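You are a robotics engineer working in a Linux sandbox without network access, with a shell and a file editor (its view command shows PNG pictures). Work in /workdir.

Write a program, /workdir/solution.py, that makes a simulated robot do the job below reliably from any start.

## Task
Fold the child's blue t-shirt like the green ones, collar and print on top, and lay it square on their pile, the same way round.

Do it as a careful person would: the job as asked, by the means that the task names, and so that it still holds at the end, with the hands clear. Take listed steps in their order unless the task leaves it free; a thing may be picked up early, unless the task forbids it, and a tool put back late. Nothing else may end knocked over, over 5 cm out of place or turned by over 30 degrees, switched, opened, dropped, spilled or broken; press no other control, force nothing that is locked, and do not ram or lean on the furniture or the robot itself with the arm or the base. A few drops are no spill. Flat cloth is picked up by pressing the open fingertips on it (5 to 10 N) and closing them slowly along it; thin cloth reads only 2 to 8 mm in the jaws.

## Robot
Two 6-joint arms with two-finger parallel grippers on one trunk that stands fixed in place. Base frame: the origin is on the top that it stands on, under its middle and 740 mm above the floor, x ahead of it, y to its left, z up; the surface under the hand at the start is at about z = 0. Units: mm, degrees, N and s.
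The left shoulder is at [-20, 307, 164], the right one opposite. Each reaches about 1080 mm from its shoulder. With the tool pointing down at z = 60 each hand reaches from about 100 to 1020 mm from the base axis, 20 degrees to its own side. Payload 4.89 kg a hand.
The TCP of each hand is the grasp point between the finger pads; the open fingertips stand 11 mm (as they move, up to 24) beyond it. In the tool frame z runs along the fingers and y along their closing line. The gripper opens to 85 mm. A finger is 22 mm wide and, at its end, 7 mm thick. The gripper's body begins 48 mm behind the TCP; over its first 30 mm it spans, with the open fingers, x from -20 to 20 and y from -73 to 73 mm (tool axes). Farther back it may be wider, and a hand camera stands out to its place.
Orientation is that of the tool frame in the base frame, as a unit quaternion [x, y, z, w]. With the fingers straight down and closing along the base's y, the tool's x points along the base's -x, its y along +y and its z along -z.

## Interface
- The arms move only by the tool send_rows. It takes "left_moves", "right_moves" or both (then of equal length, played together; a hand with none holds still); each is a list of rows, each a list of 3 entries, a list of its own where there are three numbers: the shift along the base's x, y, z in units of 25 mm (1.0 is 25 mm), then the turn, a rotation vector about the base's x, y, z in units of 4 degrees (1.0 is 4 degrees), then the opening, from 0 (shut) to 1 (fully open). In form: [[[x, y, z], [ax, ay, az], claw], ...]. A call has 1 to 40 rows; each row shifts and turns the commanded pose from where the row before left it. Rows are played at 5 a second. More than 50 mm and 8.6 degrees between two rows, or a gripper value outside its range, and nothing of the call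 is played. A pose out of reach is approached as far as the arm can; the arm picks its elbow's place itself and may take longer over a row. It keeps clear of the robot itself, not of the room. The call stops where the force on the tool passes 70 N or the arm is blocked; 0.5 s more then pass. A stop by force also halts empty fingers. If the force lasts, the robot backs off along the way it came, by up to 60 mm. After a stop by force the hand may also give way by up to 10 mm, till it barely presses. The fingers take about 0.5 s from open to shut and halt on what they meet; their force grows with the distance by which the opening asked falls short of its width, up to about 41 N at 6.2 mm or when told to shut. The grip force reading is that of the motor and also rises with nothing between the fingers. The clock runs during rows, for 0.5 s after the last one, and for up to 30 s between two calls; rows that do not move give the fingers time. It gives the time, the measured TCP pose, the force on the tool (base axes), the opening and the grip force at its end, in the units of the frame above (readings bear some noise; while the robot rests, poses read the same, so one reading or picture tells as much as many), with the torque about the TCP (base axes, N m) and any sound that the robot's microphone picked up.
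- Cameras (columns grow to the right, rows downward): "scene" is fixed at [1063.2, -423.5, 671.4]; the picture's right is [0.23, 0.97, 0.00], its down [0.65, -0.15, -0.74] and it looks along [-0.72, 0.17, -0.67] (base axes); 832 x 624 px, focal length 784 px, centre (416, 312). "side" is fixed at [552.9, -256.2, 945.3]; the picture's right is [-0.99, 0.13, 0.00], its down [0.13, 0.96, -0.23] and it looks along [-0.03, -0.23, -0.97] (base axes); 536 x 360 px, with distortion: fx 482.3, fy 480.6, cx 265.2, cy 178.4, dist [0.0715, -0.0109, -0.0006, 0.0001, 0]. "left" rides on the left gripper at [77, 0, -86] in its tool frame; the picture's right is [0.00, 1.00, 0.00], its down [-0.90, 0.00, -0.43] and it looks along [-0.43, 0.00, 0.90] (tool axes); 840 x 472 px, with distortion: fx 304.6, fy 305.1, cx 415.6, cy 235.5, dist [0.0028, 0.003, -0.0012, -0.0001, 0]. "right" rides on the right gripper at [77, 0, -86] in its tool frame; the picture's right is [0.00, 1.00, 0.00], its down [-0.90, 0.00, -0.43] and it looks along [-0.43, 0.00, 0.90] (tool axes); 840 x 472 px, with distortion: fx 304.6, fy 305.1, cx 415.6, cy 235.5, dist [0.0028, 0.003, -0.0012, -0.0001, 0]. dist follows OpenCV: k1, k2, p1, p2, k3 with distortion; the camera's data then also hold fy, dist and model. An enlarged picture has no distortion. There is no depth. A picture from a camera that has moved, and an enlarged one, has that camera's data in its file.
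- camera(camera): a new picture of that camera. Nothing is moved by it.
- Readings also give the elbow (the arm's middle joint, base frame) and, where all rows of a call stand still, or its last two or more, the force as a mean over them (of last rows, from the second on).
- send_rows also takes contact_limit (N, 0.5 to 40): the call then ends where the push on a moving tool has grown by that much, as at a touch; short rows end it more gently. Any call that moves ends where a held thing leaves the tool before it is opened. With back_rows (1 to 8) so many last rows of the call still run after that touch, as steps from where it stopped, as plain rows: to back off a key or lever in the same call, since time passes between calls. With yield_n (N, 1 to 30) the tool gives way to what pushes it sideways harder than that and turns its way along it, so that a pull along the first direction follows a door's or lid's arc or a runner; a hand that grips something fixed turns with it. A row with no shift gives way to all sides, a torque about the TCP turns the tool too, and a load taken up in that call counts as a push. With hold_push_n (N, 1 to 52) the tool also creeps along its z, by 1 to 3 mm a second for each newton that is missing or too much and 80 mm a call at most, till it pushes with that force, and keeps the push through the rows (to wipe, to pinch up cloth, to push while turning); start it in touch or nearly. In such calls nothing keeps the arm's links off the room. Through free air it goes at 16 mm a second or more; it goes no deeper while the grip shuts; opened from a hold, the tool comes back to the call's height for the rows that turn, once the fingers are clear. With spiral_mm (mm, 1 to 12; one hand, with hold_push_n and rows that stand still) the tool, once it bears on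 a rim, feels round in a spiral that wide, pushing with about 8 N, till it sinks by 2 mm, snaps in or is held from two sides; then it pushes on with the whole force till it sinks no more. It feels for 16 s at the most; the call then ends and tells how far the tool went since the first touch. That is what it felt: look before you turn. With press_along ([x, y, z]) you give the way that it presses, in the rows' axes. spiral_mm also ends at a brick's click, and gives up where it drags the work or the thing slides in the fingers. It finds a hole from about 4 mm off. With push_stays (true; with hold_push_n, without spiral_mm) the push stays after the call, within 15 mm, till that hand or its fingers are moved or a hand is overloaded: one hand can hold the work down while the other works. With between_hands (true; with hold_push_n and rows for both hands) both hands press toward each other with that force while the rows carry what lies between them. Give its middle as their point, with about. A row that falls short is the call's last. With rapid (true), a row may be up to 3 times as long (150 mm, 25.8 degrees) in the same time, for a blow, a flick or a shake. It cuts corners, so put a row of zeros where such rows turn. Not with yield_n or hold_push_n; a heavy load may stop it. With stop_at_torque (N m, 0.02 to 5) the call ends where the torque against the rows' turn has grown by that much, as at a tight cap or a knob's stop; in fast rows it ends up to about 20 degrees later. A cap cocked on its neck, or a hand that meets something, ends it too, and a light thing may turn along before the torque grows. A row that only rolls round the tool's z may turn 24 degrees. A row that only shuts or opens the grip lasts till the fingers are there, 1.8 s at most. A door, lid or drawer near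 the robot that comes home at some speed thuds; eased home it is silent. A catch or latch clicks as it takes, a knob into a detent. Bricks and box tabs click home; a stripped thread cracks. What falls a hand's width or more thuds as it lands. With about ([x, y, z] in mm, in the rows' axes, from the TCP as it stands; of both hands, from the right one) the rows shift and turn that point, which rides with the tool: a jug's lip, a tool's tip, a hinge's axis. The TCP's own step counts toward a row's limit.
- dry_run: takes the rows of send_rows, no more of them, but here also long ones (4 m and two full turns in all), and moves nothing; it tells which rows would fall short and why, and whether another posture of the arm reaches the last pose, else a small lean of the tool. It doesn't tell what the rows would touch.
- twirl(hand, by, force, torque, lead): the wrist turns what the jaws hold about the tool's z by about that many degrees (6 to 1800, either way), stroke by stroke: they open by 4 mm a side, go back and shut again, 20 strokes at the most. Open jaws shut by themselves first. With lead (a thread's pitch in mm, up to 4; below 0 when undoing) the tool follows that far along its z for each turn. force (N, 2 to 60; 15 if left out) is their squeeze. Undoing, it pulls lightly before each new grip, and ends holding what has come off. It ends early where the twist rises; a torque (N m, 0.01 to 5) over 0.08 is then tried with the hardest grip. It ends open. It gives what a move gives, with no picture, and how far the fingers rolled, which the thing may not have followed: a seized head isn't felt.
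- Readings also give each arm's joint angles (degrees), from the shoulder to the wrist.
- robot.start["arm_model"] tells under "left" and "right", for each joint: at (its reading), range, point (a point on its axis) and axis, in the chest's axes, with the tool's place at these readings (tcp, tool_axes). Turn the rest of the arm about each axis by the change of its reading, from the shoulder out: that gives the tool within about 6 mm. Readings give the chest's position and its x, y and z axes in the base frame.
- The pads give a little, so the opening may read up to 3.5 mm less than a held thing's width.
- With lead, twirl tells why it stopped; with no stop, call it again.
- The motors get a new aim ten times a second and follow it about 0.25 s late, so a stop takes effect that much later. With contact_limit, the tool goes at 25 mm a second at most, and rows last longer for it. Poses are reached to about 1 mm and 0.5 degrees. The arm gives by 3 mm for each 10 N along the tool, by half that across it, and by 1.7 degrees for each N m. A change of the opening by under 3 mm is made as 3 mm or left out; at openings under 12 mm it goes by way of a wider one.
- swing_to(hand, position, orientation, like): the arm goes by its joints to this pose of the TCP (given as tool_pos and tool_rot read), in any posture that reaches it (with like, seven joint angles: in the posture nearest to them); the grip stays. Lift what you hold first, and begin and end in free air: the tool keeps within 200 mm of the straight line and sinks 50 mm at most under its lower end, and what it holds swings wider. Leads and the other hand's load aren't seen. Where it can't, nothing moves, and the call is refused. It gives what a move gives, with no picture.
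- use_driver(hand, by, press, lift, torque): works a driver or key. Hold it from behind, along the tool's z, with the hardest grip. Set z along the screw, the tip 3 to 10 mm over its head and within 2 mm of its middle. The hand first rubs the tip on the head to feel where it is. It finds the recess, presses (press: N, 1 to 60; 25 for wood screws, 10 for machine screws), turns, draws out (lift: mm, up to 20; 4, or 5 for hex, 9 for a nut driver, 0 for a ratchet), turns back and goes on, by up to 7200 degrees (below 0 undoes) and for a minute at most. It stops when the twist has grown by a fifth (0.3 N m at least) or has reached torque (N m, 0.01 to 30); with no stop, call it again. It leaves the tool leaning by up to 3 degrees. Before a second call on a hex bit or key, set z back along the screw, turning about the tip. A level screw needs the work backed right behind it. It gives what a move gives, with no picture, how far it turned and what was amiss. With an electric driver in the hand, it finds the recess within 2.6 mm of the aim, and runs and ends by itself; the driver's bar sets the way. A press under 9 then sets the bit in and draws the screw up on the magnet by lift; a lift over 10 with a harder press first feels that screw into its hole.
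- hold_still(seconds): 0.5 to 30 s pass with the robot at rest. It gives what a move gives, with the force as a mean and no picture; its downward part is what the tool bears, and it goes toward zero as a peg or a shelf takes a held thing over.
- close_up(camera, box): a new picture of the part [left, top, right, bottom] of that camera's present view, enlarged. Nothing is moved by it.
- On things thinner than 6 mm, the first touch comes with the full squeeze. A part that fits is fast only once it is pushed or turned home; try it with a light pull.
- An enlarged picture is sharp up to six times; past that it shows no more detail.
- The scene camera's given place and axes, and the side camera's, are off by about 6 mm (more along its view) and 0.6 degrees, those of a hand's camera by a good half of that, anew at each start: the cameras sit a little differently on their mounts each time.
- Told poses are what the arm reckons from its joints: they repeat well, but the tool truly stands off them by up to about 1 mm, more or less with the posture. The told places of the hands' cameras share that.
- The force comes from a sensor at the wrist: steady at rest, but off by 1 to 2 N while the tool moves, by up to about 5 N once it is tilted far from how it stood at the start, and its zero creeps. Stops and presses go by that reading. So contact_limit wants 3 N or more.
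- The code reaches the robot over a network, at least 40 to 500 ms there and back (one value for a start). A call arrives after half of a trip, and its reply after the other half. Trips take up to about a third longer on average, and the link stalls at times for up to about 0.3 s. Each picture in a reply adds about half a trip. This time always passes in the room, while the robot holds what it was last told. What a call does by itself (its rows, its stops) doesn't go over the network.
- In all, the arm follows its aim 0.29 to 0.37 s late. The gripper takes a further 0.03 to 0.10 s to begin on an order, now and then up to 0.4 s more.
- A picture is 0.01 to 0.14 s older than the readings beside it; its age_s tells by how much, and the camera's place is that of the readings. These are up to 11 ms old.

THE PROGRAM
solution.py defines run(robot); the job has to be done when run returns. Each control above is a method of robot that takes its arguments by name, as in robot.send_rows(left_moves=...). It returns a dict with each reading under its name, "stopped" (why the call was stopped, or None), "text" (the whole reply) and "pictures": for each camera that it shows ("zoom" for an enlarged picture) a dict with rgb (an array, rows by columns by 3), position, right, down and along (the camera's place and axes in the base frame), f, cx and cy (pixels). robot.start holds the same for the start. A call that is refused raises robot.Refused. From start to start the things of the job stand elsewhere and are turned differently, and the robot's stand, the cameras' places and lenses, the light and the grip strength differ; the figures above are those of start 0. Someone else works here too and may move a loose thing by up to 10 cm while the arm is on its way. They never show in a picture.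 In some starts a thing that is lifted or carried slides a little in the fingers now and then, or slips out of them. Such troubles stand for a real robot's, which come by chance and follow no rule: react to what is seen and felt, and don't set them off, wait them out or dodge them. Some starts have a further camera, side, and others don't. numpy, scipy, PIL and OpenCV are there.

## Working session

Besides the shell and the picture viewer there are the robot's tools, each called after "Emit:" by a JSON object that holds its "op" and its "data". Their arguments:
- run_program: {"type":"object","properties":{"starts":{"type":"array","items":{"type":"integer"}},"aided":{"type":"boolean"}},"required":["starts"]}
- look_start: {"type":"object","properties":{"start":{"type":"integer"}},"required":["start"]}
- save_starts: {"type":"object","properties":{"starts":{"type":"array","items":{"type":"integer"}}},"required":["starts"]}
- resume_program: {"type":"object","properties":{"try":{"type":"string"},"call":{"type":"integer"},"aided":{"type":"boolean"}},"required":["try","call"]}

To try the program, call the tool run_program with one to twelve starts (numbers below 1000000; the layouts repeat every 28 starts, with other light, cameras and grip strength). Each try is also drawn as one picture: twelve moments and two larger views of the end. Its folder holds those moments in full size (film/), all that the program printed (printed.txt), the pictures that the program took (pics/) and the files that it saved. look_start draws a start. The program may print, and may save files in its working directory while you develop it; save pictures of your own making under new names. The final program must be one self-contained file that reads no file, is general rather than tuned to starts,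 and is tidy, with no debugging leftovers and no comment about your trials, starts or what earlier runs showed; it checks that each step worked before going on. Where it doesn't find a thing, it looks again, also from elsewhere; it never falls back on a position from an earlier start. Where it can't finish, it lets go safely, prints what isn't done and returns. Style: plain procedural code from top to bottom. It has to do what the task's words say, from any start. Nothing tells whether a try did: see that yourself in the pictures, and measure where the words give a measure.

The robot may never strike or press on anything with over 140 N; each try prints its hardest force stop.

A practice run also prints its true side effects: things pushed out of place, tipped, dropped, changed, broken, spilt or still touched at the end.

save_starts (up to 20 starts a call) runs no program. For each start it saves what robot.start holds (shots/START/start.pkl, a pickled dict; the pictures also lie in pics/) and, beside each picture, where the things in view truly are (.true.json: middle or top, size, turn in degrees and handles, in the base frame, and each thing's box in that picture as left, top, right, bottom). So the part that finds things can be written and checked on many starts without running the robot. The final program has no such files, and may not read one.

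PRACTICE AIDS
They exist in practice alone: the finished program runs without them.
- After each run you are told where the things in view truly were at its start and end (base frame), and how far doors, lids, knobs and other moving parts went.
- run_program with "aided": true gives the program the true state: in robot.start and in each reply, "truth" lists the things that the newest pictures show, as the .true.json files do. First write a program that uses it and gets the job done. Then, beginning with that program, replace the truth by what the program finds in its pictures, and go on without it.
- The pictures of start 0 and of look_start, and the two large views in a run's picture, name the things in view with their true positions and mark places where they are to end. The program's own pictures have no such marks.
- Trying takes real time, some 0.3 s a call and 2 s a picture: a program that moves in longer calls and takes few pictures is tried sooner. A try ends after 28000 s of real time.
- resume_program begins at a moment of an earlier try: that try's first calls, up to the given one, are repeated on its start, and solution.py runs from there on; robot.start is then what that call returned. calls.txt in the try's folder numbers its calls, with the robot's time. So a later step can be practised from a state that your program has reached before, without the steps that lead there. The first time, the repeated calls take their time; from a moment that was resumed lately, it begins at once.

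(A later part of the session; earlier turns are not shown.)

View /workdir/tmp/m.jpg

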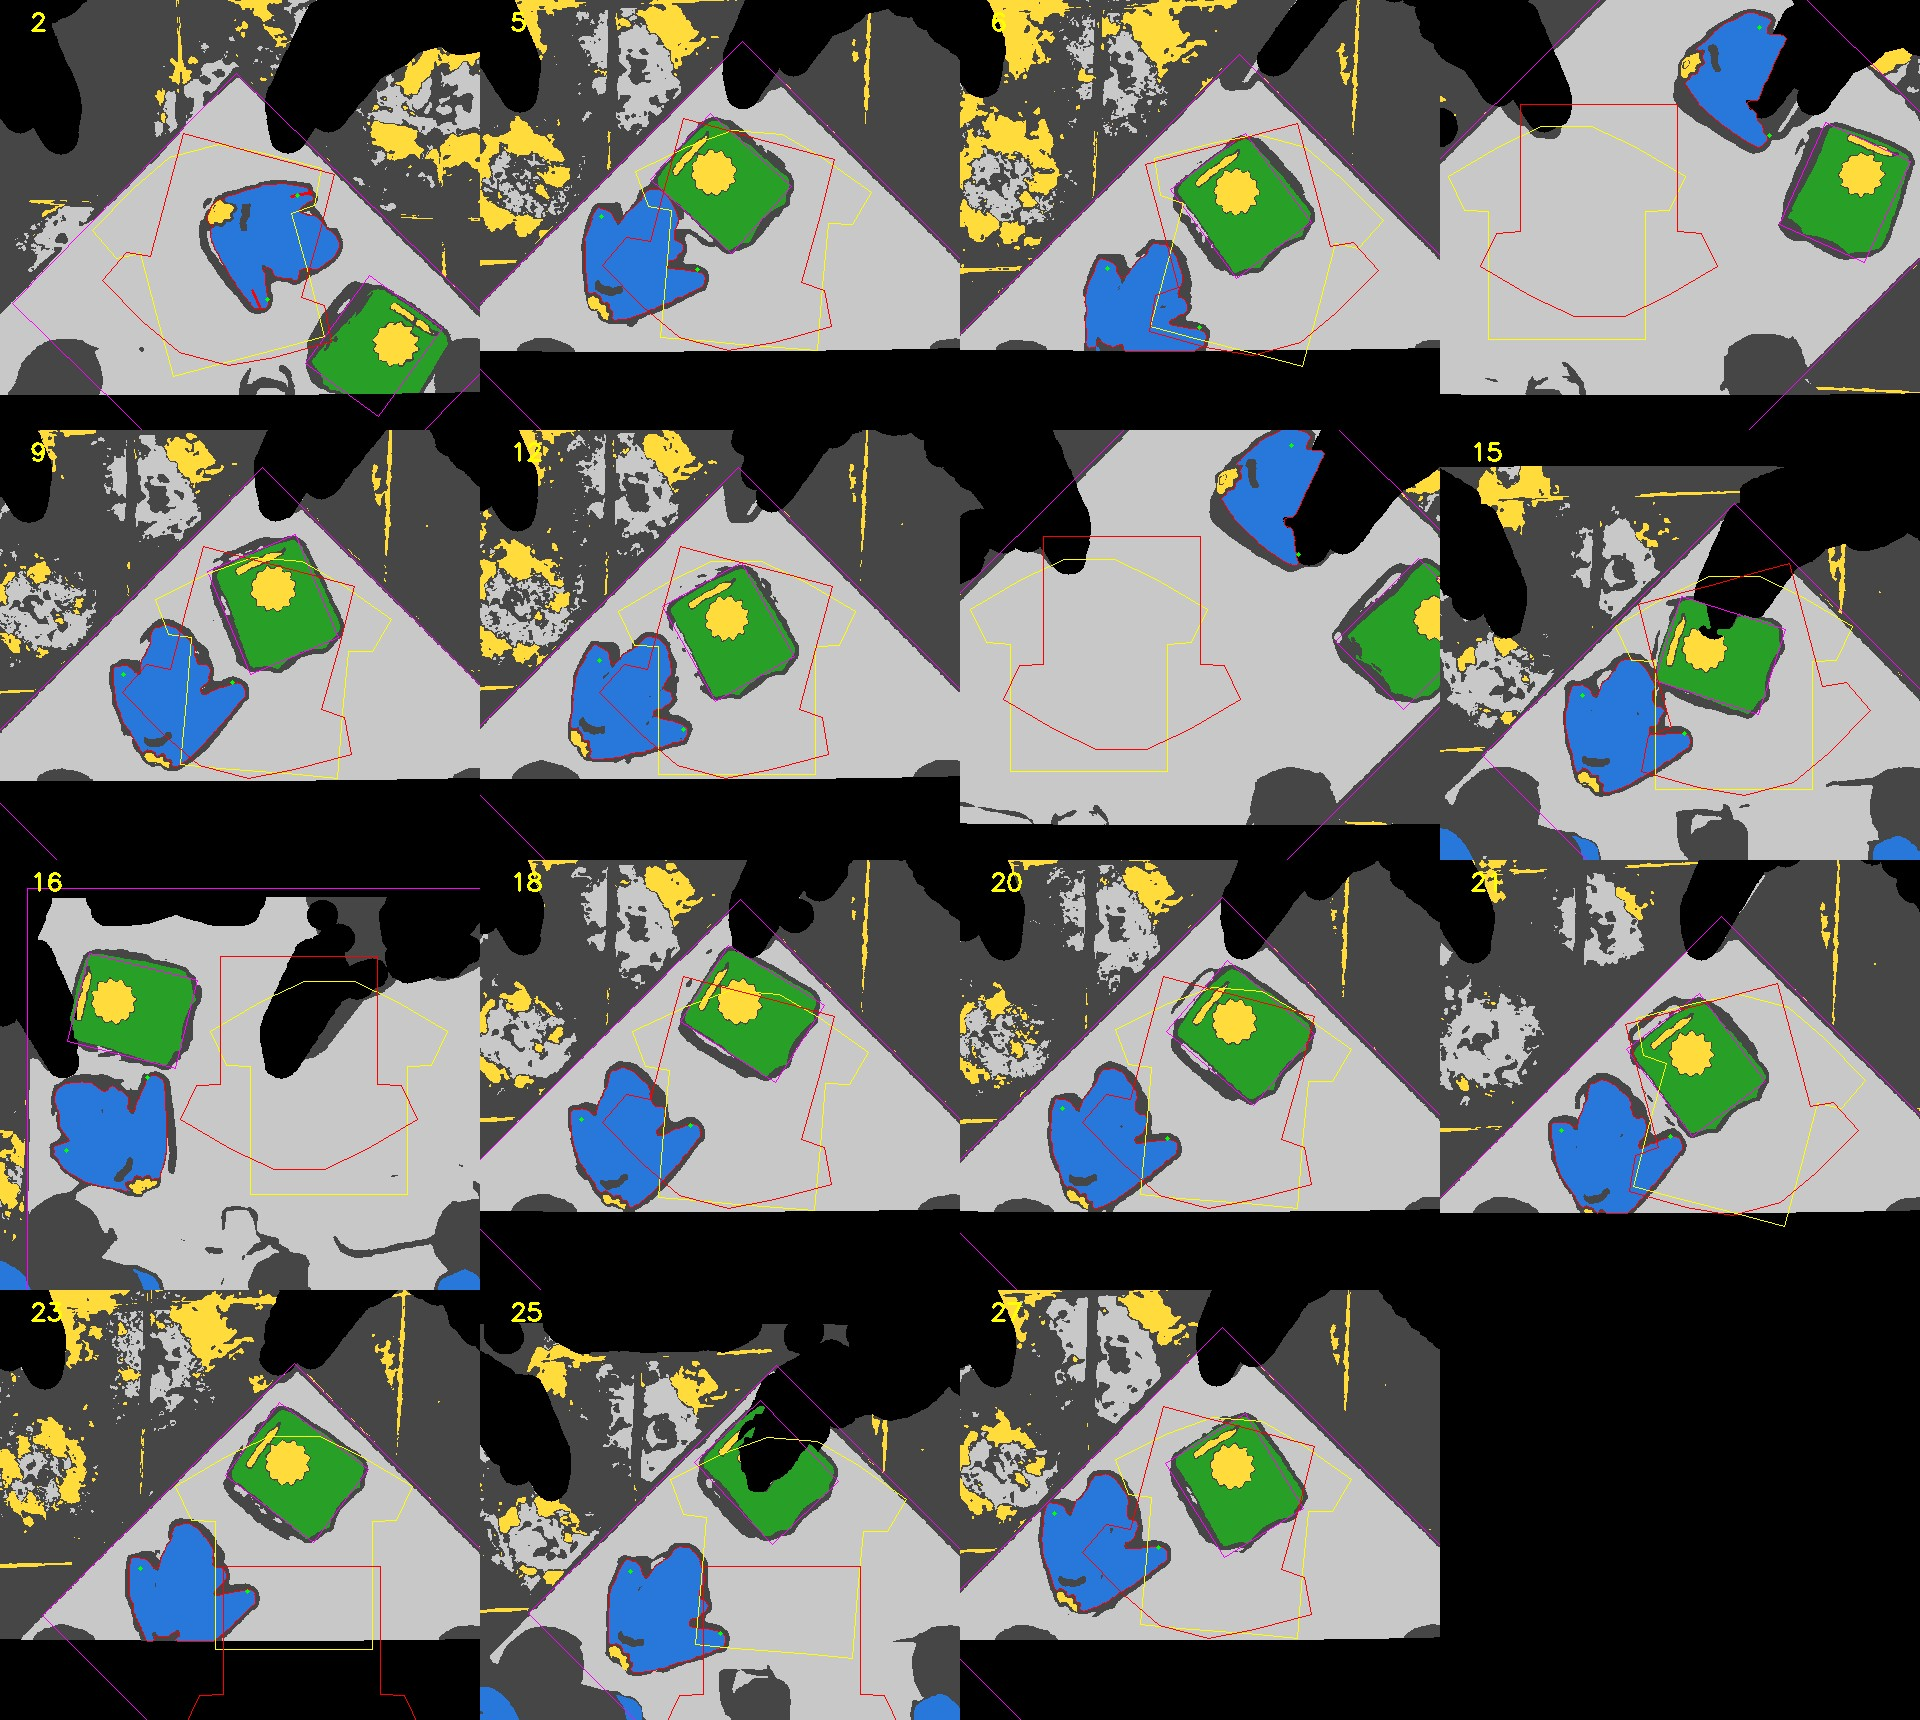

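```bash
cd /workdir && wc -l src/*.py && cat src/a_arm.py src/b_see.py
```

```text
  284 src/a_arm.py
  204 src/b_see.py
  116 src/c_shape.py
  134 src/d_hold.py
  287 src/e_steps.py
   32 src/z_dev.py
 1057 total
"""Fold the blue t-shirt and lay it square on the pile of green ones.

The shirt is opened out by its sleeves and laid face down by its hem. Its sides
are folded in, the collar is folded over the hem, and the folded shirt is drawn
onto the pile by its fold. Every step is followed by a look at the result.

Lengths are in mm and angles in degrees. A pose of a hand is the array
[x, y, z, yaw, lean x, lean y, opening]: x, y, z is where its shut fingertips are,
and the lean is how far the fingers point away from straight down, and whither.
"""
import itertools
import re
from types import SimpleNamespace

import cv2
import numpy as np
from scipy import ndimage
from scipy.spatial.transform import Rotation

HANDS = ("left", "right")
SIDE = {"left": 1, "right": -1}
SHOULDER = np.array([60.0, 420.0, 164.0])
MAST = (np.array([[0, 0, 0], [-10, 0, 60.0]]), np.array([[0, 0, 60], [-120, 0, 1000.0]]),
        np.array([45.0, 20.0]))
FEET = (((0, 0), 45), ((60, 420), 78), ((60, -420), 78))
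FINGERTIP = 24.0
OPEN = 85.0
TRAVEL_HEIGHT = 140.0
PARK = {hand: np.array([400, 470 * SIDE[hand], 300, 0, 0, 0, OPEN]) for hand in HANDS}

now = SimpleNamespace(robot=None, reply=None, pose={}, table=None, pile=None, draped=False)


class Unfinished(Exception):
    """The job cannot be carried further; the text says what is not done."""


# ---------------------------------------------------------------- plane geometry

def unit(vector):
    return vector / (np.linalg.norm(vector, axis=-1, keepdims=True) + 1e-9)


def toward(angle):
    return np.stack([np.cos(np.radians(angle)), np.sin(np.radians(angle))], -1)


def angle_of(vector):
    return np.degrees(np.arctan2(vector[..., 1], vector[..., 0]))


def wrap(angle):
    return (angle + 180) % 360 - 180


def frame(origin, angle):
    """Flat axes: 'along' points at the angle and 'across' to the right of it."""
    return SimpleNamespace(origin=np.array(origin, float), angle=float(angle),
                           along=toward(angle), across=toward(angle - 90))


def place(axes, across, along):
    return axes.origin + np.multiply.outer(across, axes.across) + np.multiply.outer(along, axes.along)


def measure(axes, points):
    return (points - axes.origin) @ axes.across, (points - axes.origin) @ axes.along


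def outside(box, points):
    """How far the points lie outside a rectangle (below zero inside it)."""
    across, along = measure(box, points)
    return np.maximum(np.abs(across) - box.width / 2, np.abs(along) - box.length / 2)


def from_feet(points):
    """How far the points lie from the nearest foot of the robot."""
    return np.min([np.linalg.norm(points - foot, axis=-1) - radius for foot, radius in FEET], 0)


# ---------------------------------------------------------------- model of the arms

def rotation(poses):
    lean = np.stack([poses[:, 5], -poses[:, 4], np.zeros(len(poses))], -1)
    return (Rotation.from_rotvec(lean, degrees=True)
            * Rotation.from_euler("z", poses[:, 3:4], degrees=True) * Rotation.from_quat([0, 1, 0, 0]))


def arm_shape(hand, poses):
    """The links as capsules (starts, ends, radii), the slack to the joints' ends, and the wrist's roll."""
    mirror = np.array([1, SIDE[hand], 1])
    up = np.array([0, 0, 1.0])
    x, y, z = np.moveaxis(rotation(poses).as_matrix(), 2, 0) * mirror
    tip = poses[:, :3] * mirror
    wrist = tip - 266 * z
    radius = np.linalg.norm((wrist - SHOULDER)[:, :2], axis=1)
    heading = angle_of(wrist - SHOULDER) + np.degrees(np.arcsin(134 / np.maximum(radius, 134)))
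    ahead = np.pad(toward(heading), ((0, 0), (0, 1)))
    inward = np.cross(ahead, up)
    link = unit(np.cross(inward, z))
    forearm = wrist - 100 * link - 134 * inward
    out, rise = ((forearm - SHOULDER) * ahead).sum(1), forearm[:, 2] - SHOULDER[2]
    span = np.hypot(out, rise)
    slope = np.arctan2(rise, out) + np.arccos(np.clip((425 ** 2 + span ** 2 - 392 ** 2) / (850 * span), -1, 1))
    root = np.broadcast_to(SHOULDER, tip.shape)
    elbow = root + 425 * (ahead * np.cos(slope)[:, None] + up * np.sin(slope)[:, None])
    nominal = SIDE[hand] * poses[:, 3] - heading
    roll = np.degrees(np.arctan2((np.cross(link, x) * z).sum(1), -(link * x).sum(1)))
    roll = nominal + wrap(roll - nominal)
    slack = np.min([803 - span, span - 130, radius - 160, 2 * (171 - np.abs(roll))], 0)
    jaws = poses[:, 6:7] / 2
    links = [(root - 164 * up, root + 20 * up, 65),
             (root + 38 * inward, root + 158 * inward, 60),
             (root + 138 * inward, elbow + 138 * inward, 50),
             (elbow + 27 * inward, elbow + 147 * inward, 55),
             (elbow + 7 * inward, forearm + 7 * inward, 38),
             (forearm - 13 * inward, forearm + 127 * inward, 40),
             (wrist - 120 * link, wrist, 40),
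             (wrist - 20 * z, tip - 124 * z, 42),
             (tip - 89 * z - (jaws + 18) * y, tip - 89 * z + (jaws + 18) * y, 20),
             (tip - 19 * z - jaws * y, tip - 19 * z + jaws * y, 13),
             (tip - 116 * z + 80 * x, tip - 134 * z + 60 * x, 22)]
    starts, ends, radii = zip(*links)
    return (np.stack(starts, 1) * mirror, np.stack(ends, 1) * mirror, np.array(radii, float)), slack, roll


def part(capsules, which):
    return capsules[0][..., which, :], capsules[1][..., which, :], capsules[2][which]


def gap(one, other):
    """The least distance between two sets of capsules, pose by pose."""
    u = (one[1] - one[0])[..., :, None, :]
    v = (other[1] - other[0])[..., None, :, :]
    w = one[0][..., :, None, :] - other[0][..., None, :, :]
    uu, uv, vv, uw, vw = [(a * b).sum(-1) + 1e-6 for a, b in ((u, u), (u, v), (v, v), (u, w), (v, w))]
    s = np.clip((uv * vw - vv * uw) / (uu * vv - uv * uv + 1e-6), 0, 1)
    t = np.clip((uv * s + vw) / vv, 0, 1)
    s = np.clip((uv * t - uw) / uu, 0, 1)
    apart = np.linalg.norm(w + u * s[..., None] - v * t[..., None], axis=-1)
    return (apart - one[2][:, None] - other[2]).min((-1, -2))


def arm_room(hand, poses):
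    """How much room an arm has at each pose, to its joints' ends, to itself and to the mast."""
    links, slack, _ = arm_shape(hand, poses)
    return np.min([slack, gap(part(links, slice(5, None)), part(links, slice(3))) - 34,
                   gap(part(links, slice(2, None)), MAST) - 15], 0)


def room(samples):
    """The least room of both arms along their sampled ways."""
    both = gap(*[arm_shape(hand, samples[hand])[0] for hand in HANDS]) - 10
    return min(both.min(), *[arm_room(hand, samples[hand]).min() for hand in HANDS])


def eased(hand, pose, only_toward=None):
    """The pose with the least added lean that gives the arm room, and that lean."""
    angles = np.arange(0, 360, 30) if only_toward is None else only_toward + np.array([0, 180])
    leans = np.vstack([[0, 0]] + [amount * toward(angles) for amount in range(4, 45, 4)])
    tries = np.tile(pose, (len(leans), 1))
    tries[:, 4:6] += leans
    added = np.linalg.norm(leans, axis=1)
    best = np.argmax(np.minimum(arm_room(hand, tries), 14) - 0.3 * added)
    return tries[best], added[best]


# ---------------------------------------------------------------- moving

def finger_reach(opening):
    """How far the fingertips stand beyond the TCP at this opening."""
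    return FINGERTIP - 57 + np.sqrt(57 ** 2 - max(opening / 2 - 6, 0) ** 2)


def read_pose(hand, opening):
    """The commanded pose, from the reading and from what the arm has given to the force."""
    turn = Rotation.from_quat(now.reply[hand + "_tool_rot"])
    force = np.array(now.reply[hand + "_ft_force"])
    give = force * [0.2, 0.2, 0.3] if np.linalg.norm(force) > 3 else 0
    fingers = turn.apply([0, 0, 1.0])
    lean = unit(fingers[:2]) * np.degrees(np.arccos(np.clip(-fingers[2], -1, 1)))
    upright = Rotation.from_rotvec([-lean[1], lean[0], 0], degrees=True) * turn
    pose = np.r_[now.reply[hand + "_tool_pos"] - np.asarray(give) + FINGERTIP * fingers,
                 angle_of(upright.apply([-1.0, 0, 0])), lean, opening]
    pose[3] -= 360 * SIDE[hand] * np.round(arm_shape(hand, pose[None])[2][0] / 360)
    return pose


def sample(ways, pace=45.0):
    """Rows' poses along ways of equally many waypoints, both hands keeping step."""
    rows = {hand: [way[0]] for hand, way in ways.items()}
    for leg in range(1, len(next(iter(ways.values())))):
        steps = np.array([way[leg] - way[leg - 1] for way in ways.values()])
        count = int(np.ceil(max(np.linalg.norm(steps[:, :3], axis=1).max() / pace,
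                                np.linalg.norm(steps[:, 3:6], axis=1).max() / 7.8, 1)))
        for hand, way in ways.items():
            rows[hand].extend(np.linspace(way[leg - 1], way[leg], count + 1)[1:])
    return {hand: np.array(poses) for hand, poses in rows.items()}


def holds(hand):
    return now.pose[hand][6] == 0 and now.reply[hand + "_width"] > 0.8


def move(ways, pace=45.0, **options):
    """Move the hands through these waypoints. Tells whether they got there with what they held."""
    held = [hand for hand in ways if holds(hand) and ways[hand][-1][6] == 0]
    ahead = sample({hand: [now.pose[hand], *way] for hand, way in ways.items()}, pace)
    ahead = {hand: poses[1:] for hand, poses in ahead.items()}
    for _ in range(12):
        rows = {}
        for hand, poses in ahead.items():
            poses = np.vstack([now.pose[hand], poses[:40]])
            turns = rotation(poses)
            shifts = np.diff(poses[:, :3] - turns.apply([0, 0, FINGERTIP]), axis=0) / 25
            twists = (turns[1:] * turns[:-1].inv()).as_rotvec(degrees=True) / 4
            rows[hand + "_moves"] = [[shift.tolist(), twist.tolist(), float(np.clip(opening / OPEN, 0, 1))]
                                     for shift, twist, opening in zip(shifts, twists, poses[1:, 6])]
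            now.pose[hand] = poses[-1]
        now.reply = now.robot.send_rows(**rows, **options)
        stopped, arrived = now.reply["stopped"], True
        for hand in ways:
            reached = read_pose(hand, now.pose[hand][6])
            short = np.linalg.norm(reached[:3] - now.pose[hand][:3]) > 12
            if stopped or short or "hold_push_n" in options:
                now.pose[hand] = reached
            arrived &= not short or "hold_push_n" in options
        if not all(holds(hand) for hand in held):
            return False
        if stopped and "left the tool" in stopped:
            row = re.search(r"row (\d+)", stopped)
            done = int(row.group(1)) if row else 1
            ahead = {hand: [now.pose[hand], *poses[min(done, len(poses) - 1):]] for hand, poses in ahead.items()}
            ahead = {hand: poses[1:] for hand, poses in sample(ahead, pace + 1).items()}
        elif stopped or not arrived:
            return False
        else:
            ahead = {hand: poses[40:] for hand, poses in ahead.items()}
            if not len(next(iter(ahead.values()))):
                return True
    return False


def changed(pose, shift=(0, 0, 0), opening=None):
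    return np.r_[pose[:3] + shift, pose[3:6], pose[6] if opening is None else opening]


def swing(hand, start, goal, count):
    """Waypoints from pose to pose that go round the arm's own base, above the things on the table."""
    base = SHOULDER[:2] * [1, SIDE[hand]]
    ends = np.array([start, goal])
    ends[:, 2] = np.maximum(ends[:, 2], TRAVEL_HEIGHT)
    ends[:, :2] = [[np.linalg.norm(end - base), angle_of(end - base)] for end in ends[:, :2]]
    way = np.linspace(ends[0], ends[1], count)
    way[:, :2] = base + way[:, :1] * toward(way[:, 1])
    return [start, *way, goal]


def travel(goals):
    """Bring the empty hands to these poses by a way that has room; a hand with no goal is parked."""
    goals = {hand: goals.get(hand, PARK[hand]) for hand in HANDS}
    left, right = [{hand: goals[hand]} for hand in HANDS]
    park_left, park_right = [{hand: PARK[hand]} for hand in HANDS]
    routes = ([goals], [left, right], [right, left], [park_left, right, left], [park_right, left, right],
              [PARK, goals], [park_left, park_right, goals], [park_right, park_left, goals])
    for _ in range(3):
        best = None
        for number, route in enumerate(routes):
            ways = {hand: [now.pose[hand]] for hand in HANDS}
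            for leg in route:
                count = 2 + int(max(np.linalg.norm(leg[hand][:3] - ways[hand][-1][:3]) for hand in leg) / 130)
                for hand, way in ways.items():
                    way += swing(hand, way[-1], leg[hand], count)[1:] if hand in leg else [way[-1]] * (count + 1)
            score = min(room(sample(ways)), 20) - 0.5 * number
            if best is None or score > best[0]:
                best = score, ways
        moving = [i for i in range(1, len(best[1]["left"]))
                  if any(np.abs(way[i] - way[i - 1]).max() > 0.5 for way in best[1].values())]
        if not moving or move({hand: [way[i] for i in moving] for hand, way in best[1].items()}):
            return True
        move({hand: [changed(now.pose[hand], (0, 25 * SIDE[hand], 25))] for hand in HANDS})
    return False


# ---------------------------------------------------------------- seeing

CELL = 2.0
GRID = np.stack(np.meshgrid(np.arange(-150, 1000, CELL), np.arange(-900, 800, CELL), indexing="ij"), -1)
UNSEEN, OTHER, TABLE, BLUE, GREEN, PRINT = range(6)
PILE_HEIGHT = 42.0


def project(picture, points):
    """Pixels of points in the base frame (not a number where out of sight), and their depth."""
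    ray = points - picture["position"]
    depth = ray @ picture["along"]
    x, y = [ray @ picture[axis] / np.where(depth > 20, depth, np.nan) for axis in ("right", "down")]
    k1, k2, p1, p2, k3 = picture.get("dist", np.zeros(5))
    r2 = x * x + y * y
    stretch = np.where(r2 < 4, 1 + k1 * r2 + k2 * r2 ** 2 + k3 * r2 ** 3, np.nan)
    x, y = (x * stretch + 2 * p1 * x * y + p2 * (r2 + 2 * x * x),
            y * stretch + 2 * p2 * x * y + p1 * (r2 + 2 * y * y))
    return np.stack([picture["cx"] + picture["f"] * x, picture["cy"] + picture.get("fy", picture["f"]) * y], -1), depth


def disc(radius):
    return cv2.getStructuringElement(cv2.MORPH_ELLIPSE, (2 * int(radius) + 1,) * 2)


def grown(mask, radius):
    return cv2.dilate(mask.astype(np.uint8), disc(radius)) > 0


def shrunk(mask, radius):
    return ~grown(~mask, radius)


def classify(picture):
    """A label for each pixel, by its colour next to that of the smooth, bright table."""
    log = np.log(cv2.GaussianBlur(picture["rgb"].astype(np.float32), (0, 0), 0.9) + 4)
    light = log.mean(2)
    rough = cv2.blur(np.hypot(cv2.Sobel(light, -1, 1, 0), cv2.Sobel(light, -1, 0, 1)) / 8, (7, 7))
    tint = log[..., [0, 2]] - log[..., 1:2]
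    plain = (rough < np.percentile(rough, 45)) & (np.abs(tint).max(2) < 0.22)
    plain &= light >= np.percentile(light[plain], 60)
    light = light - np.median(light[plain])
    red, blue = np.moveaxis(tint - np.median(tint[plain], 0), 2, 0)
    labels = np.full(light.shape, OTHER, np.uint8)
    labels[(np.maximum(np.abs(red), np.abs(blue)) < 0.06) & (light > -0.7) & (rough < 0.03)] = TABLE
    labels[(red - blue > 0.13) & (red > -0.03) & (light > -0.45) | (red > 0.4) & (light > -0.9)] = PRINT
    labels[(red < -0.08) & (blue < -0.2) & (light > -1.7)] = GREEN
    labels[(blue - red > 0.28) & (blue > 0.05) & (light > -1.7)] = BLUE
    fingers = light < -1.35
    fingers[:int(picture["cy"]) + 40] = False
    labels[grown(grown(shrunk(fingers, 3), 3), 14) & (labels != BLUE) & (labels != GREEN)] = UNSEEN
    return labels


def hide_robot(labels, picture, hand):
    """Mark as unseen what the arms and the mast cover in the picture of this hand."""
    shapes = [part(arm_shape(arm, now.pose[arm][None])[0], slice(5 if arm == hand else None)) for arm in HANDS]
    for starts, ends, radii in [(s[0], e[0], r) for s, e, r in shapes] + [MAST]:
        for start, end, radius in zip(starts, ends, radii):
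            points = np.linspace(start, end, 2 + int(np.linalg.norm(end - start) / 20))
            points = points[points[:, 2] > 0.7 * radius]
            for point, pixel, depth in zip(points, *project(picture, points)):
                if depth > radius and np.isfinite(pixel).all():
                    size = picture["f"] * (radius + 6) * np.linalg.norm(point - picture["position"]) / depth ** 2
                    cv2.circle(labels, tuple(int(v) for v in pixel), int(size), UNSEEN, -1)


def ground(points, margin=0.0):
    """The height of what lies under the points: the table or, within the margin of it, the pile."""
    return PILE_HEIGHT * (outside(now.pile, points) < margin)


def under_cloth(points):
    """The height at which spread cloth lies; draped over the pile it slopes down from the pile's edges."""
    return now.draped * PILE_HEIGHT * np.clip(1 - outside(now.pile, points) / 60, 0, 1)


def top_view(hand, height):
    """A new picture of this hand's camera as a map of labels, for things at this height."""
    picture = now.robot.camera(camera=hand)["pictures"][hand]
    labels = classify(picture)
    hide_robot(labels, picture, hand)
    pixels = project(picture, np.dstack([GRID, np.broadcast_to(height, GRID.shape[:2])]))[0]
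    pixels = np.nan_to_num(pixels, nan=-9).astype(np.float32)
    view = cv2.remap(labels, pixels[..., 0], pixels[..., 1], cv2.INTER_NEAREST)
    keep(picture, hand, height, view)  #D
    return view


def merged(first, second):
    return np.where(first == UNSEEN, second, first)


def largest(mask):
    parts, count = ndimage.label(mask)
    return parts == 1 + np.argmax(np.bincount(parts.ravel())[1:]) if count else mask


def garment(view, colour):
    """The cells of the largest thing of this colour on the table, with its print."""
    cloth = (view == colour) & (outside(now.table, GRID) < 90)
    cloth = largest(grown(shrunk(cloth, 1), 1))
    prints, _ = ndimage.label(grown(view == PRINT, 2) & (outside(now.table, GRID) < -5))
    touching = np.isin(prints, np.unique(prints[cloth & (prints > 0)])) & (view == PRINT)
    return largest(ndimage.binary_fill_holes(shrunk(grown(cloth | touching & grown(cloth, 25), 3), 3)))


def area(mask):
    return mask.sum() * CELL ** 2


def rectangle(points, near_angle):
    """The least rectangle round the points, its length lying nearest to this angle."""
    middle, size, angle = cv2.minAreaRect(points.astype(np.float32))
    quarters = int(np.round(wrap(near_angle - angle) / 90))
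    box = frame(middle, wrap(angle + 90 * quarters))
    box.length, box.width = size[::-1] if quarters % 2 else size
    return box


def fit_table(view):
    """The rectangle that takes in the most table and the least floor."""
    view, points = view[::3, ::3], GRID[::3, ::3]
    votes = np.where(view == TABLE, 1.0, np.where(view == OTHER, -1.0, 0.0))
    votes[(view == GREEN) | (view == PRINT)] = -0.2
    votes[np.linalg.norm(points - [200, 0], axis=-1) < 150] = 1
    points, votes = points[votes != 0], votes[votes != 0]
    step, half, best = 6.0, 220, None
    for angle in np.arange(0, 90, 0.75):
        axes = frame((200, 0), angle)
        across, along = [np.round(v / step).astype(int) + half for v in measure(axes, points)]
        sums = np.bincount(across * 2 * half + along, votes, 4 * half ** 2).reshape(2 * half, -1)
        low, high = [half - 20, half - 20], [half + 20, half + 20]
        for k in (0, 1) * 3:
            strip = 0.01 + (sums[low[0]:high[0]].sum(0) if k else sums[:, low[1]:high[1]].sum(1))
            high[k] = half + 1 + np.argmax(np.cumsum(strip[half:]))
            low[k] = half - 1 - np.argmax(np.cumsum(strip[half - 1::-1]))
        score = sums[low[0]:high[0], low[1]:high[1]].sum()
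        if best is None or score > best[0]:
            table = frame(place(axes, *((np.add(low, high) - 1) / 2 - half) * step), angle)
            table.width, table.length = np.subtract(high, low) * step
            best = score, table
    return best[1]


def camera_pose(spot, height, yaw=0.0, tilt=25.0):
    """The pose at which a hand's camera stands over the spot; at a tilt of 25 it looks straight down."""
    return np.r_[spot + 23 * toward(yaw), height, yaw, -tilt * toward(yaw), OPEN]


def survey(height):
    """A map of all that lies before the robot, seen by both hands."""
    view = np.zeros(GRID.shape[:2], np.uint8)
    for x, tilt in ((480, 25), (560, 0)):
        travel({hand: eased(hand, camera_pose(np.array([x, y]), 430, tilt=tilt))[0]
                for hand, y in zip(HANDS, (230, -330))})
        for hand in HANDS:
            view = merged(view, top_view(hand, height))
    return view


def view_from(spot, height, yaw=0.0):
    """The map that the better placed hand sees from over the spot."""
    choices = []
    for hand in HANDS:
        pose, lean = eased(hand, camera_pose(spot, 380, yaw))
        score = min(arm_room(hand, pose[None])[0], 14) - lean + 0.02 * SIDE[hand] * spot[1]
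        choices.append((score, hand, pose))
    _, hand, pose = max(choices, key=lambda choice: choice[0])
    travel({hand: pose})
    return top_view(hand, height)


def look(colour, near, height):
    """Look at a garment from above, and from further places till its whole outline is seen."""
    for _ in range(4):
        view = np.zeros(GRID.shape[:2], np.uint8)
        for offset in ((40, 0), (200, 0), (-90, 0)):
            view = merged(view, view_from(near + offset, height))
            mask = garment(view, colour)
            if area(mask) < 8000 or np.linalg.norm(GRID[mask].mean(0) - near) > 130:
                break
            if area(grown(mask, 3) & (view == UNSEEN) & (from_feet(GRID) > 25)) < 150 or offset[0] < 0:
                return SimpleNamespace(view=view, mask=mask, points=GRID[mask],
                                       print=GRID[mask & (view == PRINT)])
        if area(mask) < 8000:
            mask = garment(survey(height), colour)
        if area(mask) >= 4000:
            near = GRID[mask].mean(0)
    raise Unfinished("the %s is not to be seen" % ("blue shirt" if colour == BLUE else "pile of green shirts"))


def look_at_shirt(near, thickness):
    return look(BLUE, near, thickness + under_cloth(GRID))


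def look_at_pile(near):
    """The pile's rectangle, with 'along' pointing to its collar, away from its print."""
    seen = look(GREEN, near, PILE_HEIGHT - 8)
    if len(seen.print) < 100:
        raise Unfinished("the print on the pile is not to be seen")
    return rectangle(seen.points, angle_of(seen.points.mean(0) - seen.print.mean(0)))
```

```bash
cd /workdir && cat src/c_shape.py src/d_hold.py
```

```text
# ---------------------------------------------------------------- the shirt's shape

HALF_OUTLINE = np.array([(0, 0), (80, 0), (157, 0), (157, 130), (157, 255), (205, 258), (237, 325),
                         (135, 385), (50, 425), (0, 330), (0, 200), (0, 100)], float)
OUTLINE = np.vstack([HALF_OUTLINE, HALF_OUTLINE * [-1, 1]])


def farthest(points, direction, depth=3.0):
    """The middle of the points that lie farthest in a direction."""
    extent = points @ direction
    return points[extent > extent.max() - depth].mean(0)


def sleeves_of_heap(seen):
    """Tips and inward directions of the sleeves, left then right, where the heap fans out from its print."""
    if len(seen.print) < 40:
        return None
    apex = farthest(seen.print, unit(seen.print.mean(0) - seen.points.mean(0)), 30)
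    rays = seen.points - apex
    distance = np.linalg.norm(rays, axis=1)
    bearing = wrap(angle_of(rays) - angle_of(rays.mean(0)))
    far = distance > 165
    if far.sum() < 100 or not 50 < np.ptp(bearing[far]) < 125:
        return None
    sleeves = []
    for side in (1, -1):
        lobe = far & (side * bearing > (side * bearing[far]).max() - 11)
        if not 175 < distance[lobe].max() < 275:
            return None
        end = seen.points[lobe & (distance > distance[lobe].max() - 35)].mean(0)
        inward = unit(apex - end)
        sleeves.append((end - inward * ((end - seen.points[lobe]) @ inward).max(), angle_of(inward)))
    return sleeves


def sleeves_of_spread(seen, site):
    """The same for a shirt that lies roughly spread on its site."""
    upper = seen.points[measure(site, seen.points)[1] > 200]
    if len(upper) < 100:
        return None
    tips = [farthest(upper, side * site.across) for side in (-1, 1)]
    if np.linalg.norm(tips[1] - tips[0]) < 350:
        return None
    return [(tip, angle_of(upper[np.linalg.norm(upper - tip, axis=1) < 60].mean(0) - tip)) for tip in tips]


def hem_of(seen, site):
    """Axes in the middle of the hem, with its width, if the hem lies straight and free."""
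    left, right = [farthest(seen.points, side * site.across - site.along, 2) for side in (-1, 1)]
    hem = frame((left + right) / 2, angle_of(right - left) + 90)
    hem.width = np.linalg.norm(right - left)
    across, along = measure(hem, seen.points)
    filled = ((np.abs(across) < hem.width / 2) & (along > 0) & (along < 100)).sum() * CELL ** 2 / (100 * hem.width + 1)
    note("hem", hem.origin, hem.angle, hem.width, filled, along.min())  #D
    return hem if 255 < hem.width < 345 and filled > 0.85 and along.min() > -35 else None


def edge_at(points, axes, across, side=1):
    """How far along the axes the cloth reaches at this place across them (with side -1, backward)."""
    offsets, along = measure(axes, points)
    near = np.abs(offsets - across) < 6
    return side * (side * along[near]).max() if near.any() else np.nan


def collar_of(seen, axes):
    """The middle between the two points of the neck, and how unequally far they reach."""
    across, along = measure(axes, seen.points)
    places = np.round(across[along > along.max() - 50].mean()) + np.arange(-80, 81, 2)
    reach = np.nan_to_num([edge_at(seen.points, axes, u) for u in places], nan=along.max() - 100)
    left, middle, right = reach[:-52], ndimage.uniform_filter1d(reach, 15)[26:-26], reach[52:]
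    best = np.argmax(left + right - middle - 0.1 * np.abs(places[26:-26] - places.mean()))
    return place(axes, places[26 + best], (left[best] + right[best]) / 2), abs(left[best] - right[best])


def body_of(seen, site):
    """Axes from the middle of the hem to that of the collar, with the length between them."""
    hem = np.mean([farthest(seen.points, side * site.across - site.along, 2) for side in (-1, 1)], 0)
    collar, uneven = collar_of(seen, site)
    body = frame(hem, angle_of(collar - hem))
    body.length, body.uneven = np.linalg.norm(collar - hem), uneven
    return body


def flaws_of_spread(seen, site):
    """By how much, in all, the shirt falls short of lying flat on its face with its sleeves out."""
    hem = hem_of(seen, site)
    if hem is None or len(seen.print) > 40:
        return np.inf
    body = body_of(seen, site)
    across = measure(body, seen.points)[0]
    note("spread", body.origin, body.angle, body.length, body.uneven, across.min(), across.max(), area(seen.mask))  #D
    shortfalls = [412 - 12 * now.draped - body.length, body.uneven - 14, 295 - hem.width,
                  (215 + across.min()) / 2, (215 - across.max()) / 2]
    return np.maximum(shortfalls, 0).sum()


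def choose_site(angle):
    """Where to spread the shirt, its collar pointing about at this angle: axes at the hem, and their merit."""
    hems = np.stack(np.meshgrid(np.arange(80, 680, 5.0), np.arange(-200, 201, 5.0)), -1).reshape(-1, 2)
    best = None
    for turn in range(-15, 16, 5):
        axes = frame((0, 0), angle + turn)
        cloth = hems[:, None] + place(axes, *OUTLINE.T)
        swept = np.concatenate([cloth, hems[:, None] + place(axes, 0, [500])], 1)
        from_pile = outside(now.pile, cloth).min(1)
        middle = hems + 212 * axes.along
        merit = (np.min([10 - outside(now.table, cloth).max(1), from_feet(swept).min(1) - 45], 0).clip(max=45)
                 + 0.3 * from_pile.clip(0, 50) - 0.3 * abs(turn) - 0.02 * np.abs(middle[:, 0] - 390)
                 - 0.0006 * middle[:, 1] ** 2)
        pick = np.argmax(merit)
        if best is None or merit[pick] > best.merit:
            best = frame(hems[pick], angle + turn)
            best.merit, best.draped = merit[pick], bool(from_pile[pick] < -15)
    return best


# ---------------------------------------------------------------- holding cloth

def grip(spot, closing, opening, thickness, way, lean=(0, 0), turns=(0,)):
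    """A pinch and the way to carry it.

    The jaws close along the angle 'closing', or turned from it by one of 'turns'.
    A waypoint is (place, height, lean, turn of the wrist since the pinch).
    """
    fingers = spot + np.outer([-1, 1], toward(closing)) * opening / 2
    height = max(ground(fingers, 10).max(), under_cloth(spot)) + thickness
    poses = [np.r_[spot, height, 0, lean, opening]]
    poses += [np.r_[point, z, turn, tilt, 0] for point, z, tilt, turn in way]
    return SimpleNamespace(way=np.array(poses), closing=closing, turns=turns)


def ways_for(hand, job):
    """The few best ways for this hand to carry out a grip, with their costs."""
    found = []
    for turn, flip in itertools.product(job.turns, (90, -90)):
        way = job.way.copy()
        way[:, 3] += job.closing + turn + flip
        roll = arm_shape(hand, way)[2]
        way[:, 3] -= 360 * SIDE[hand] * np.round((roll.max() + roll.min()) / 720)
        way, leans = zip(*[eased(hand, pose, None if i else job.closing + turn + 90) for i, pose in enumerate(way)])
        way = np.array(way)
        cost = 0.15 * abs(turn) + 0.15 * leans[0] + 0.15 * np.mean(leans)
        found.append((min(arm_room(hand, way).min(), 14) - cost, cost, way))
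    return [entry[1:] for entry in sorted(found, key=lambda entry: -entry[0])[:4]]


def plan_grips(*jobs):
    """Share one or two grips out to the hands. Gives each hand's way, and the plan's merit."""
    best = {}, -np.inf
    for hands in itertools.permutations(HANDS, len(jobs)):
        for choice in itertools.product(*[ways_for(hand, job) for hand, job in zip(hands, jobs)]):
            costs, ways = zip(*choice)
            plan = dict(zip(hands, ways))
            least = room(sample({hand: plan.get(hand, [PARK[hand]] * len(ways[0])) for hand in HANDS}))
            merit = min(least, 14) + 0.05 * min(least, 80) + 2 * min(least, 0) - sum(costs)
            if merit > best[1]:
                best = plan, merit
    note("plan", best[1], *[(hand, way[0], way[-1]) for hand, way in best[0].items()])  #D
    return best


def still_there(plan, seen):
    """Whether the hands' cameras, close above their spots, see the shirt where it was seen before."""
    for hand, way in plan.items():
        view = top_view(hand, 8 + under_cloth(GRID))
        near = (np.linalg.norm(GRID - way[0][:2], axis=-1) < 90) & (view != UNSEEN) & (seen.view != UNSEEN)
        bare = shrunk((view == TABLE) | (view == GREEN), 2)
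        wrong = near & (bare & shrunk(seen.mask, 7) | (view == BLUE) & ~grown(seen.mask, 11))
        note("still", hand, area(wrong), area(near))  #D
        if area(wrong) > 900:
            return False
    return True


def along_fingers(pose, distance):
    return rotation(pose[None]).apply([0, 0, distance])[0]


def pinch(plan, seen):
    """Press the open fingertips on the cloth and close them. Tells whether every hand has cloth."""
    spots = {}
    for hand, way in plan.items():
        corner = 11 * np.sin(np.radians(np.linalg.norm(way[0][4:6])))
        spots[hand] = changed(way[0], along_fingers(way[0], FINGERTIP - finger_reach(way[0][6])) + [0, 0, corner])
    if not travel({hand: changed(spot, (0, 0, 70)) for hand, spot in spots.items()}) or not still_there(plan, seen):
        return False
    move({hand: [spot] for hand, spot in spots.items()}, pace=25)
    for rows in (3, 4, 6, 8):
        move({hand: [now.pose[hand]] * rows for hand in plan}, hold_push_n=7, press_along=[0, 0, -1])
        if min(now.reply[hand + "_ft_force"][2] for hand in plan) > 3.5:
            break
    opening = max(spot[6] for spot in spots.values())
    steps = [share * opening for share in (0.7, 0.45) if share * opening > 13] + [0]
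    move({hand: [changed(now.pose[hand], along_fingers(now.pose[hand], finger_reach(opening) - finger_reach(step)), step)
                 for step in steps] for hand in plan})
    if all(holds(hand) for hand in plan):
        return True
    release(plan)
    return False


def release(plan):
    """Open the jaws and draw the fingers out of the cloth."""
    ways = {}
    for hand, way in plan.items():
        opened = changed(now.pose[hand], opening=way[0][6])
        back = along_fingers(opened, -30)
        ways[hand] = [opened, changed(opened, back + [0, 0, 8]), changed(opened, back + [0, 0, 60])]
    move(ways)


def carry(plan, first=1, last=None, pace=35.0):
    return move({hand: way[first:last] for hand, way in plan.items()}, pace)


def put_down(plan, backward):
    """After a mishap, lower what is still held along the rest of its way, or back along the way it came."""
    at = np.argmin(sum(np.linalg.norm(way[:, :3] - now.pose[hand][:3], axis=1) for hand, way in plan.items()))
    ways = {hand: way[max(at - 1, 0)::-1] if backward else way[min(at + 1, len(way) - 1):] for hand, way in plan.items()}
    move({hand: [changed(pose, (0, 0, 4), 0) for pose in way] for hand, way in ways.items()})


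def stretch(plan, at):
    """Draw the hands apart till the cloth is taut, and keep them as far apart from waypoint 'at' on."""
    middle = np.mean([now.pose[hand][:2] for hand in HANDS], 0)
    outward = {hand: np.r_[unit(now.pose[hand][:2] - middle), 0] for hand in HANDS}
    move({hand: [changed(now.pose[hand], 65 * outward[hand])] for hand in HANDS}, pace=10, contact_limit=3)
    for hand, way in plan.items():
        way[at:, :3] += outward[hand] * ((now.pose[hand][:3] - way[at, :3]) @ outward[hand] - 4)
    return all(holds(hand) for hand in HANDS)


def lay_out(plan, taut_at):
    """Lift, stretch and lay down what both hands hold. Tells whether they kept hold of it."""
    kept = carry(plan, 1, taut_at + 1, 45) and stretch(plan, taut_at) and carry(plan, taut_at + 1, pace=40)
    if not kept:
        put_down(plan, backward=False)
    release(plan)
    return kept


def fold(plan, pace):
    """Carry a fold through, or take it back if a hand loses its cloth. Tells which."""
    kept = carry(plan, pace=pace)
    if not kept:
        put_down(plan, backward=True)
    release(plan)
    return kept
```

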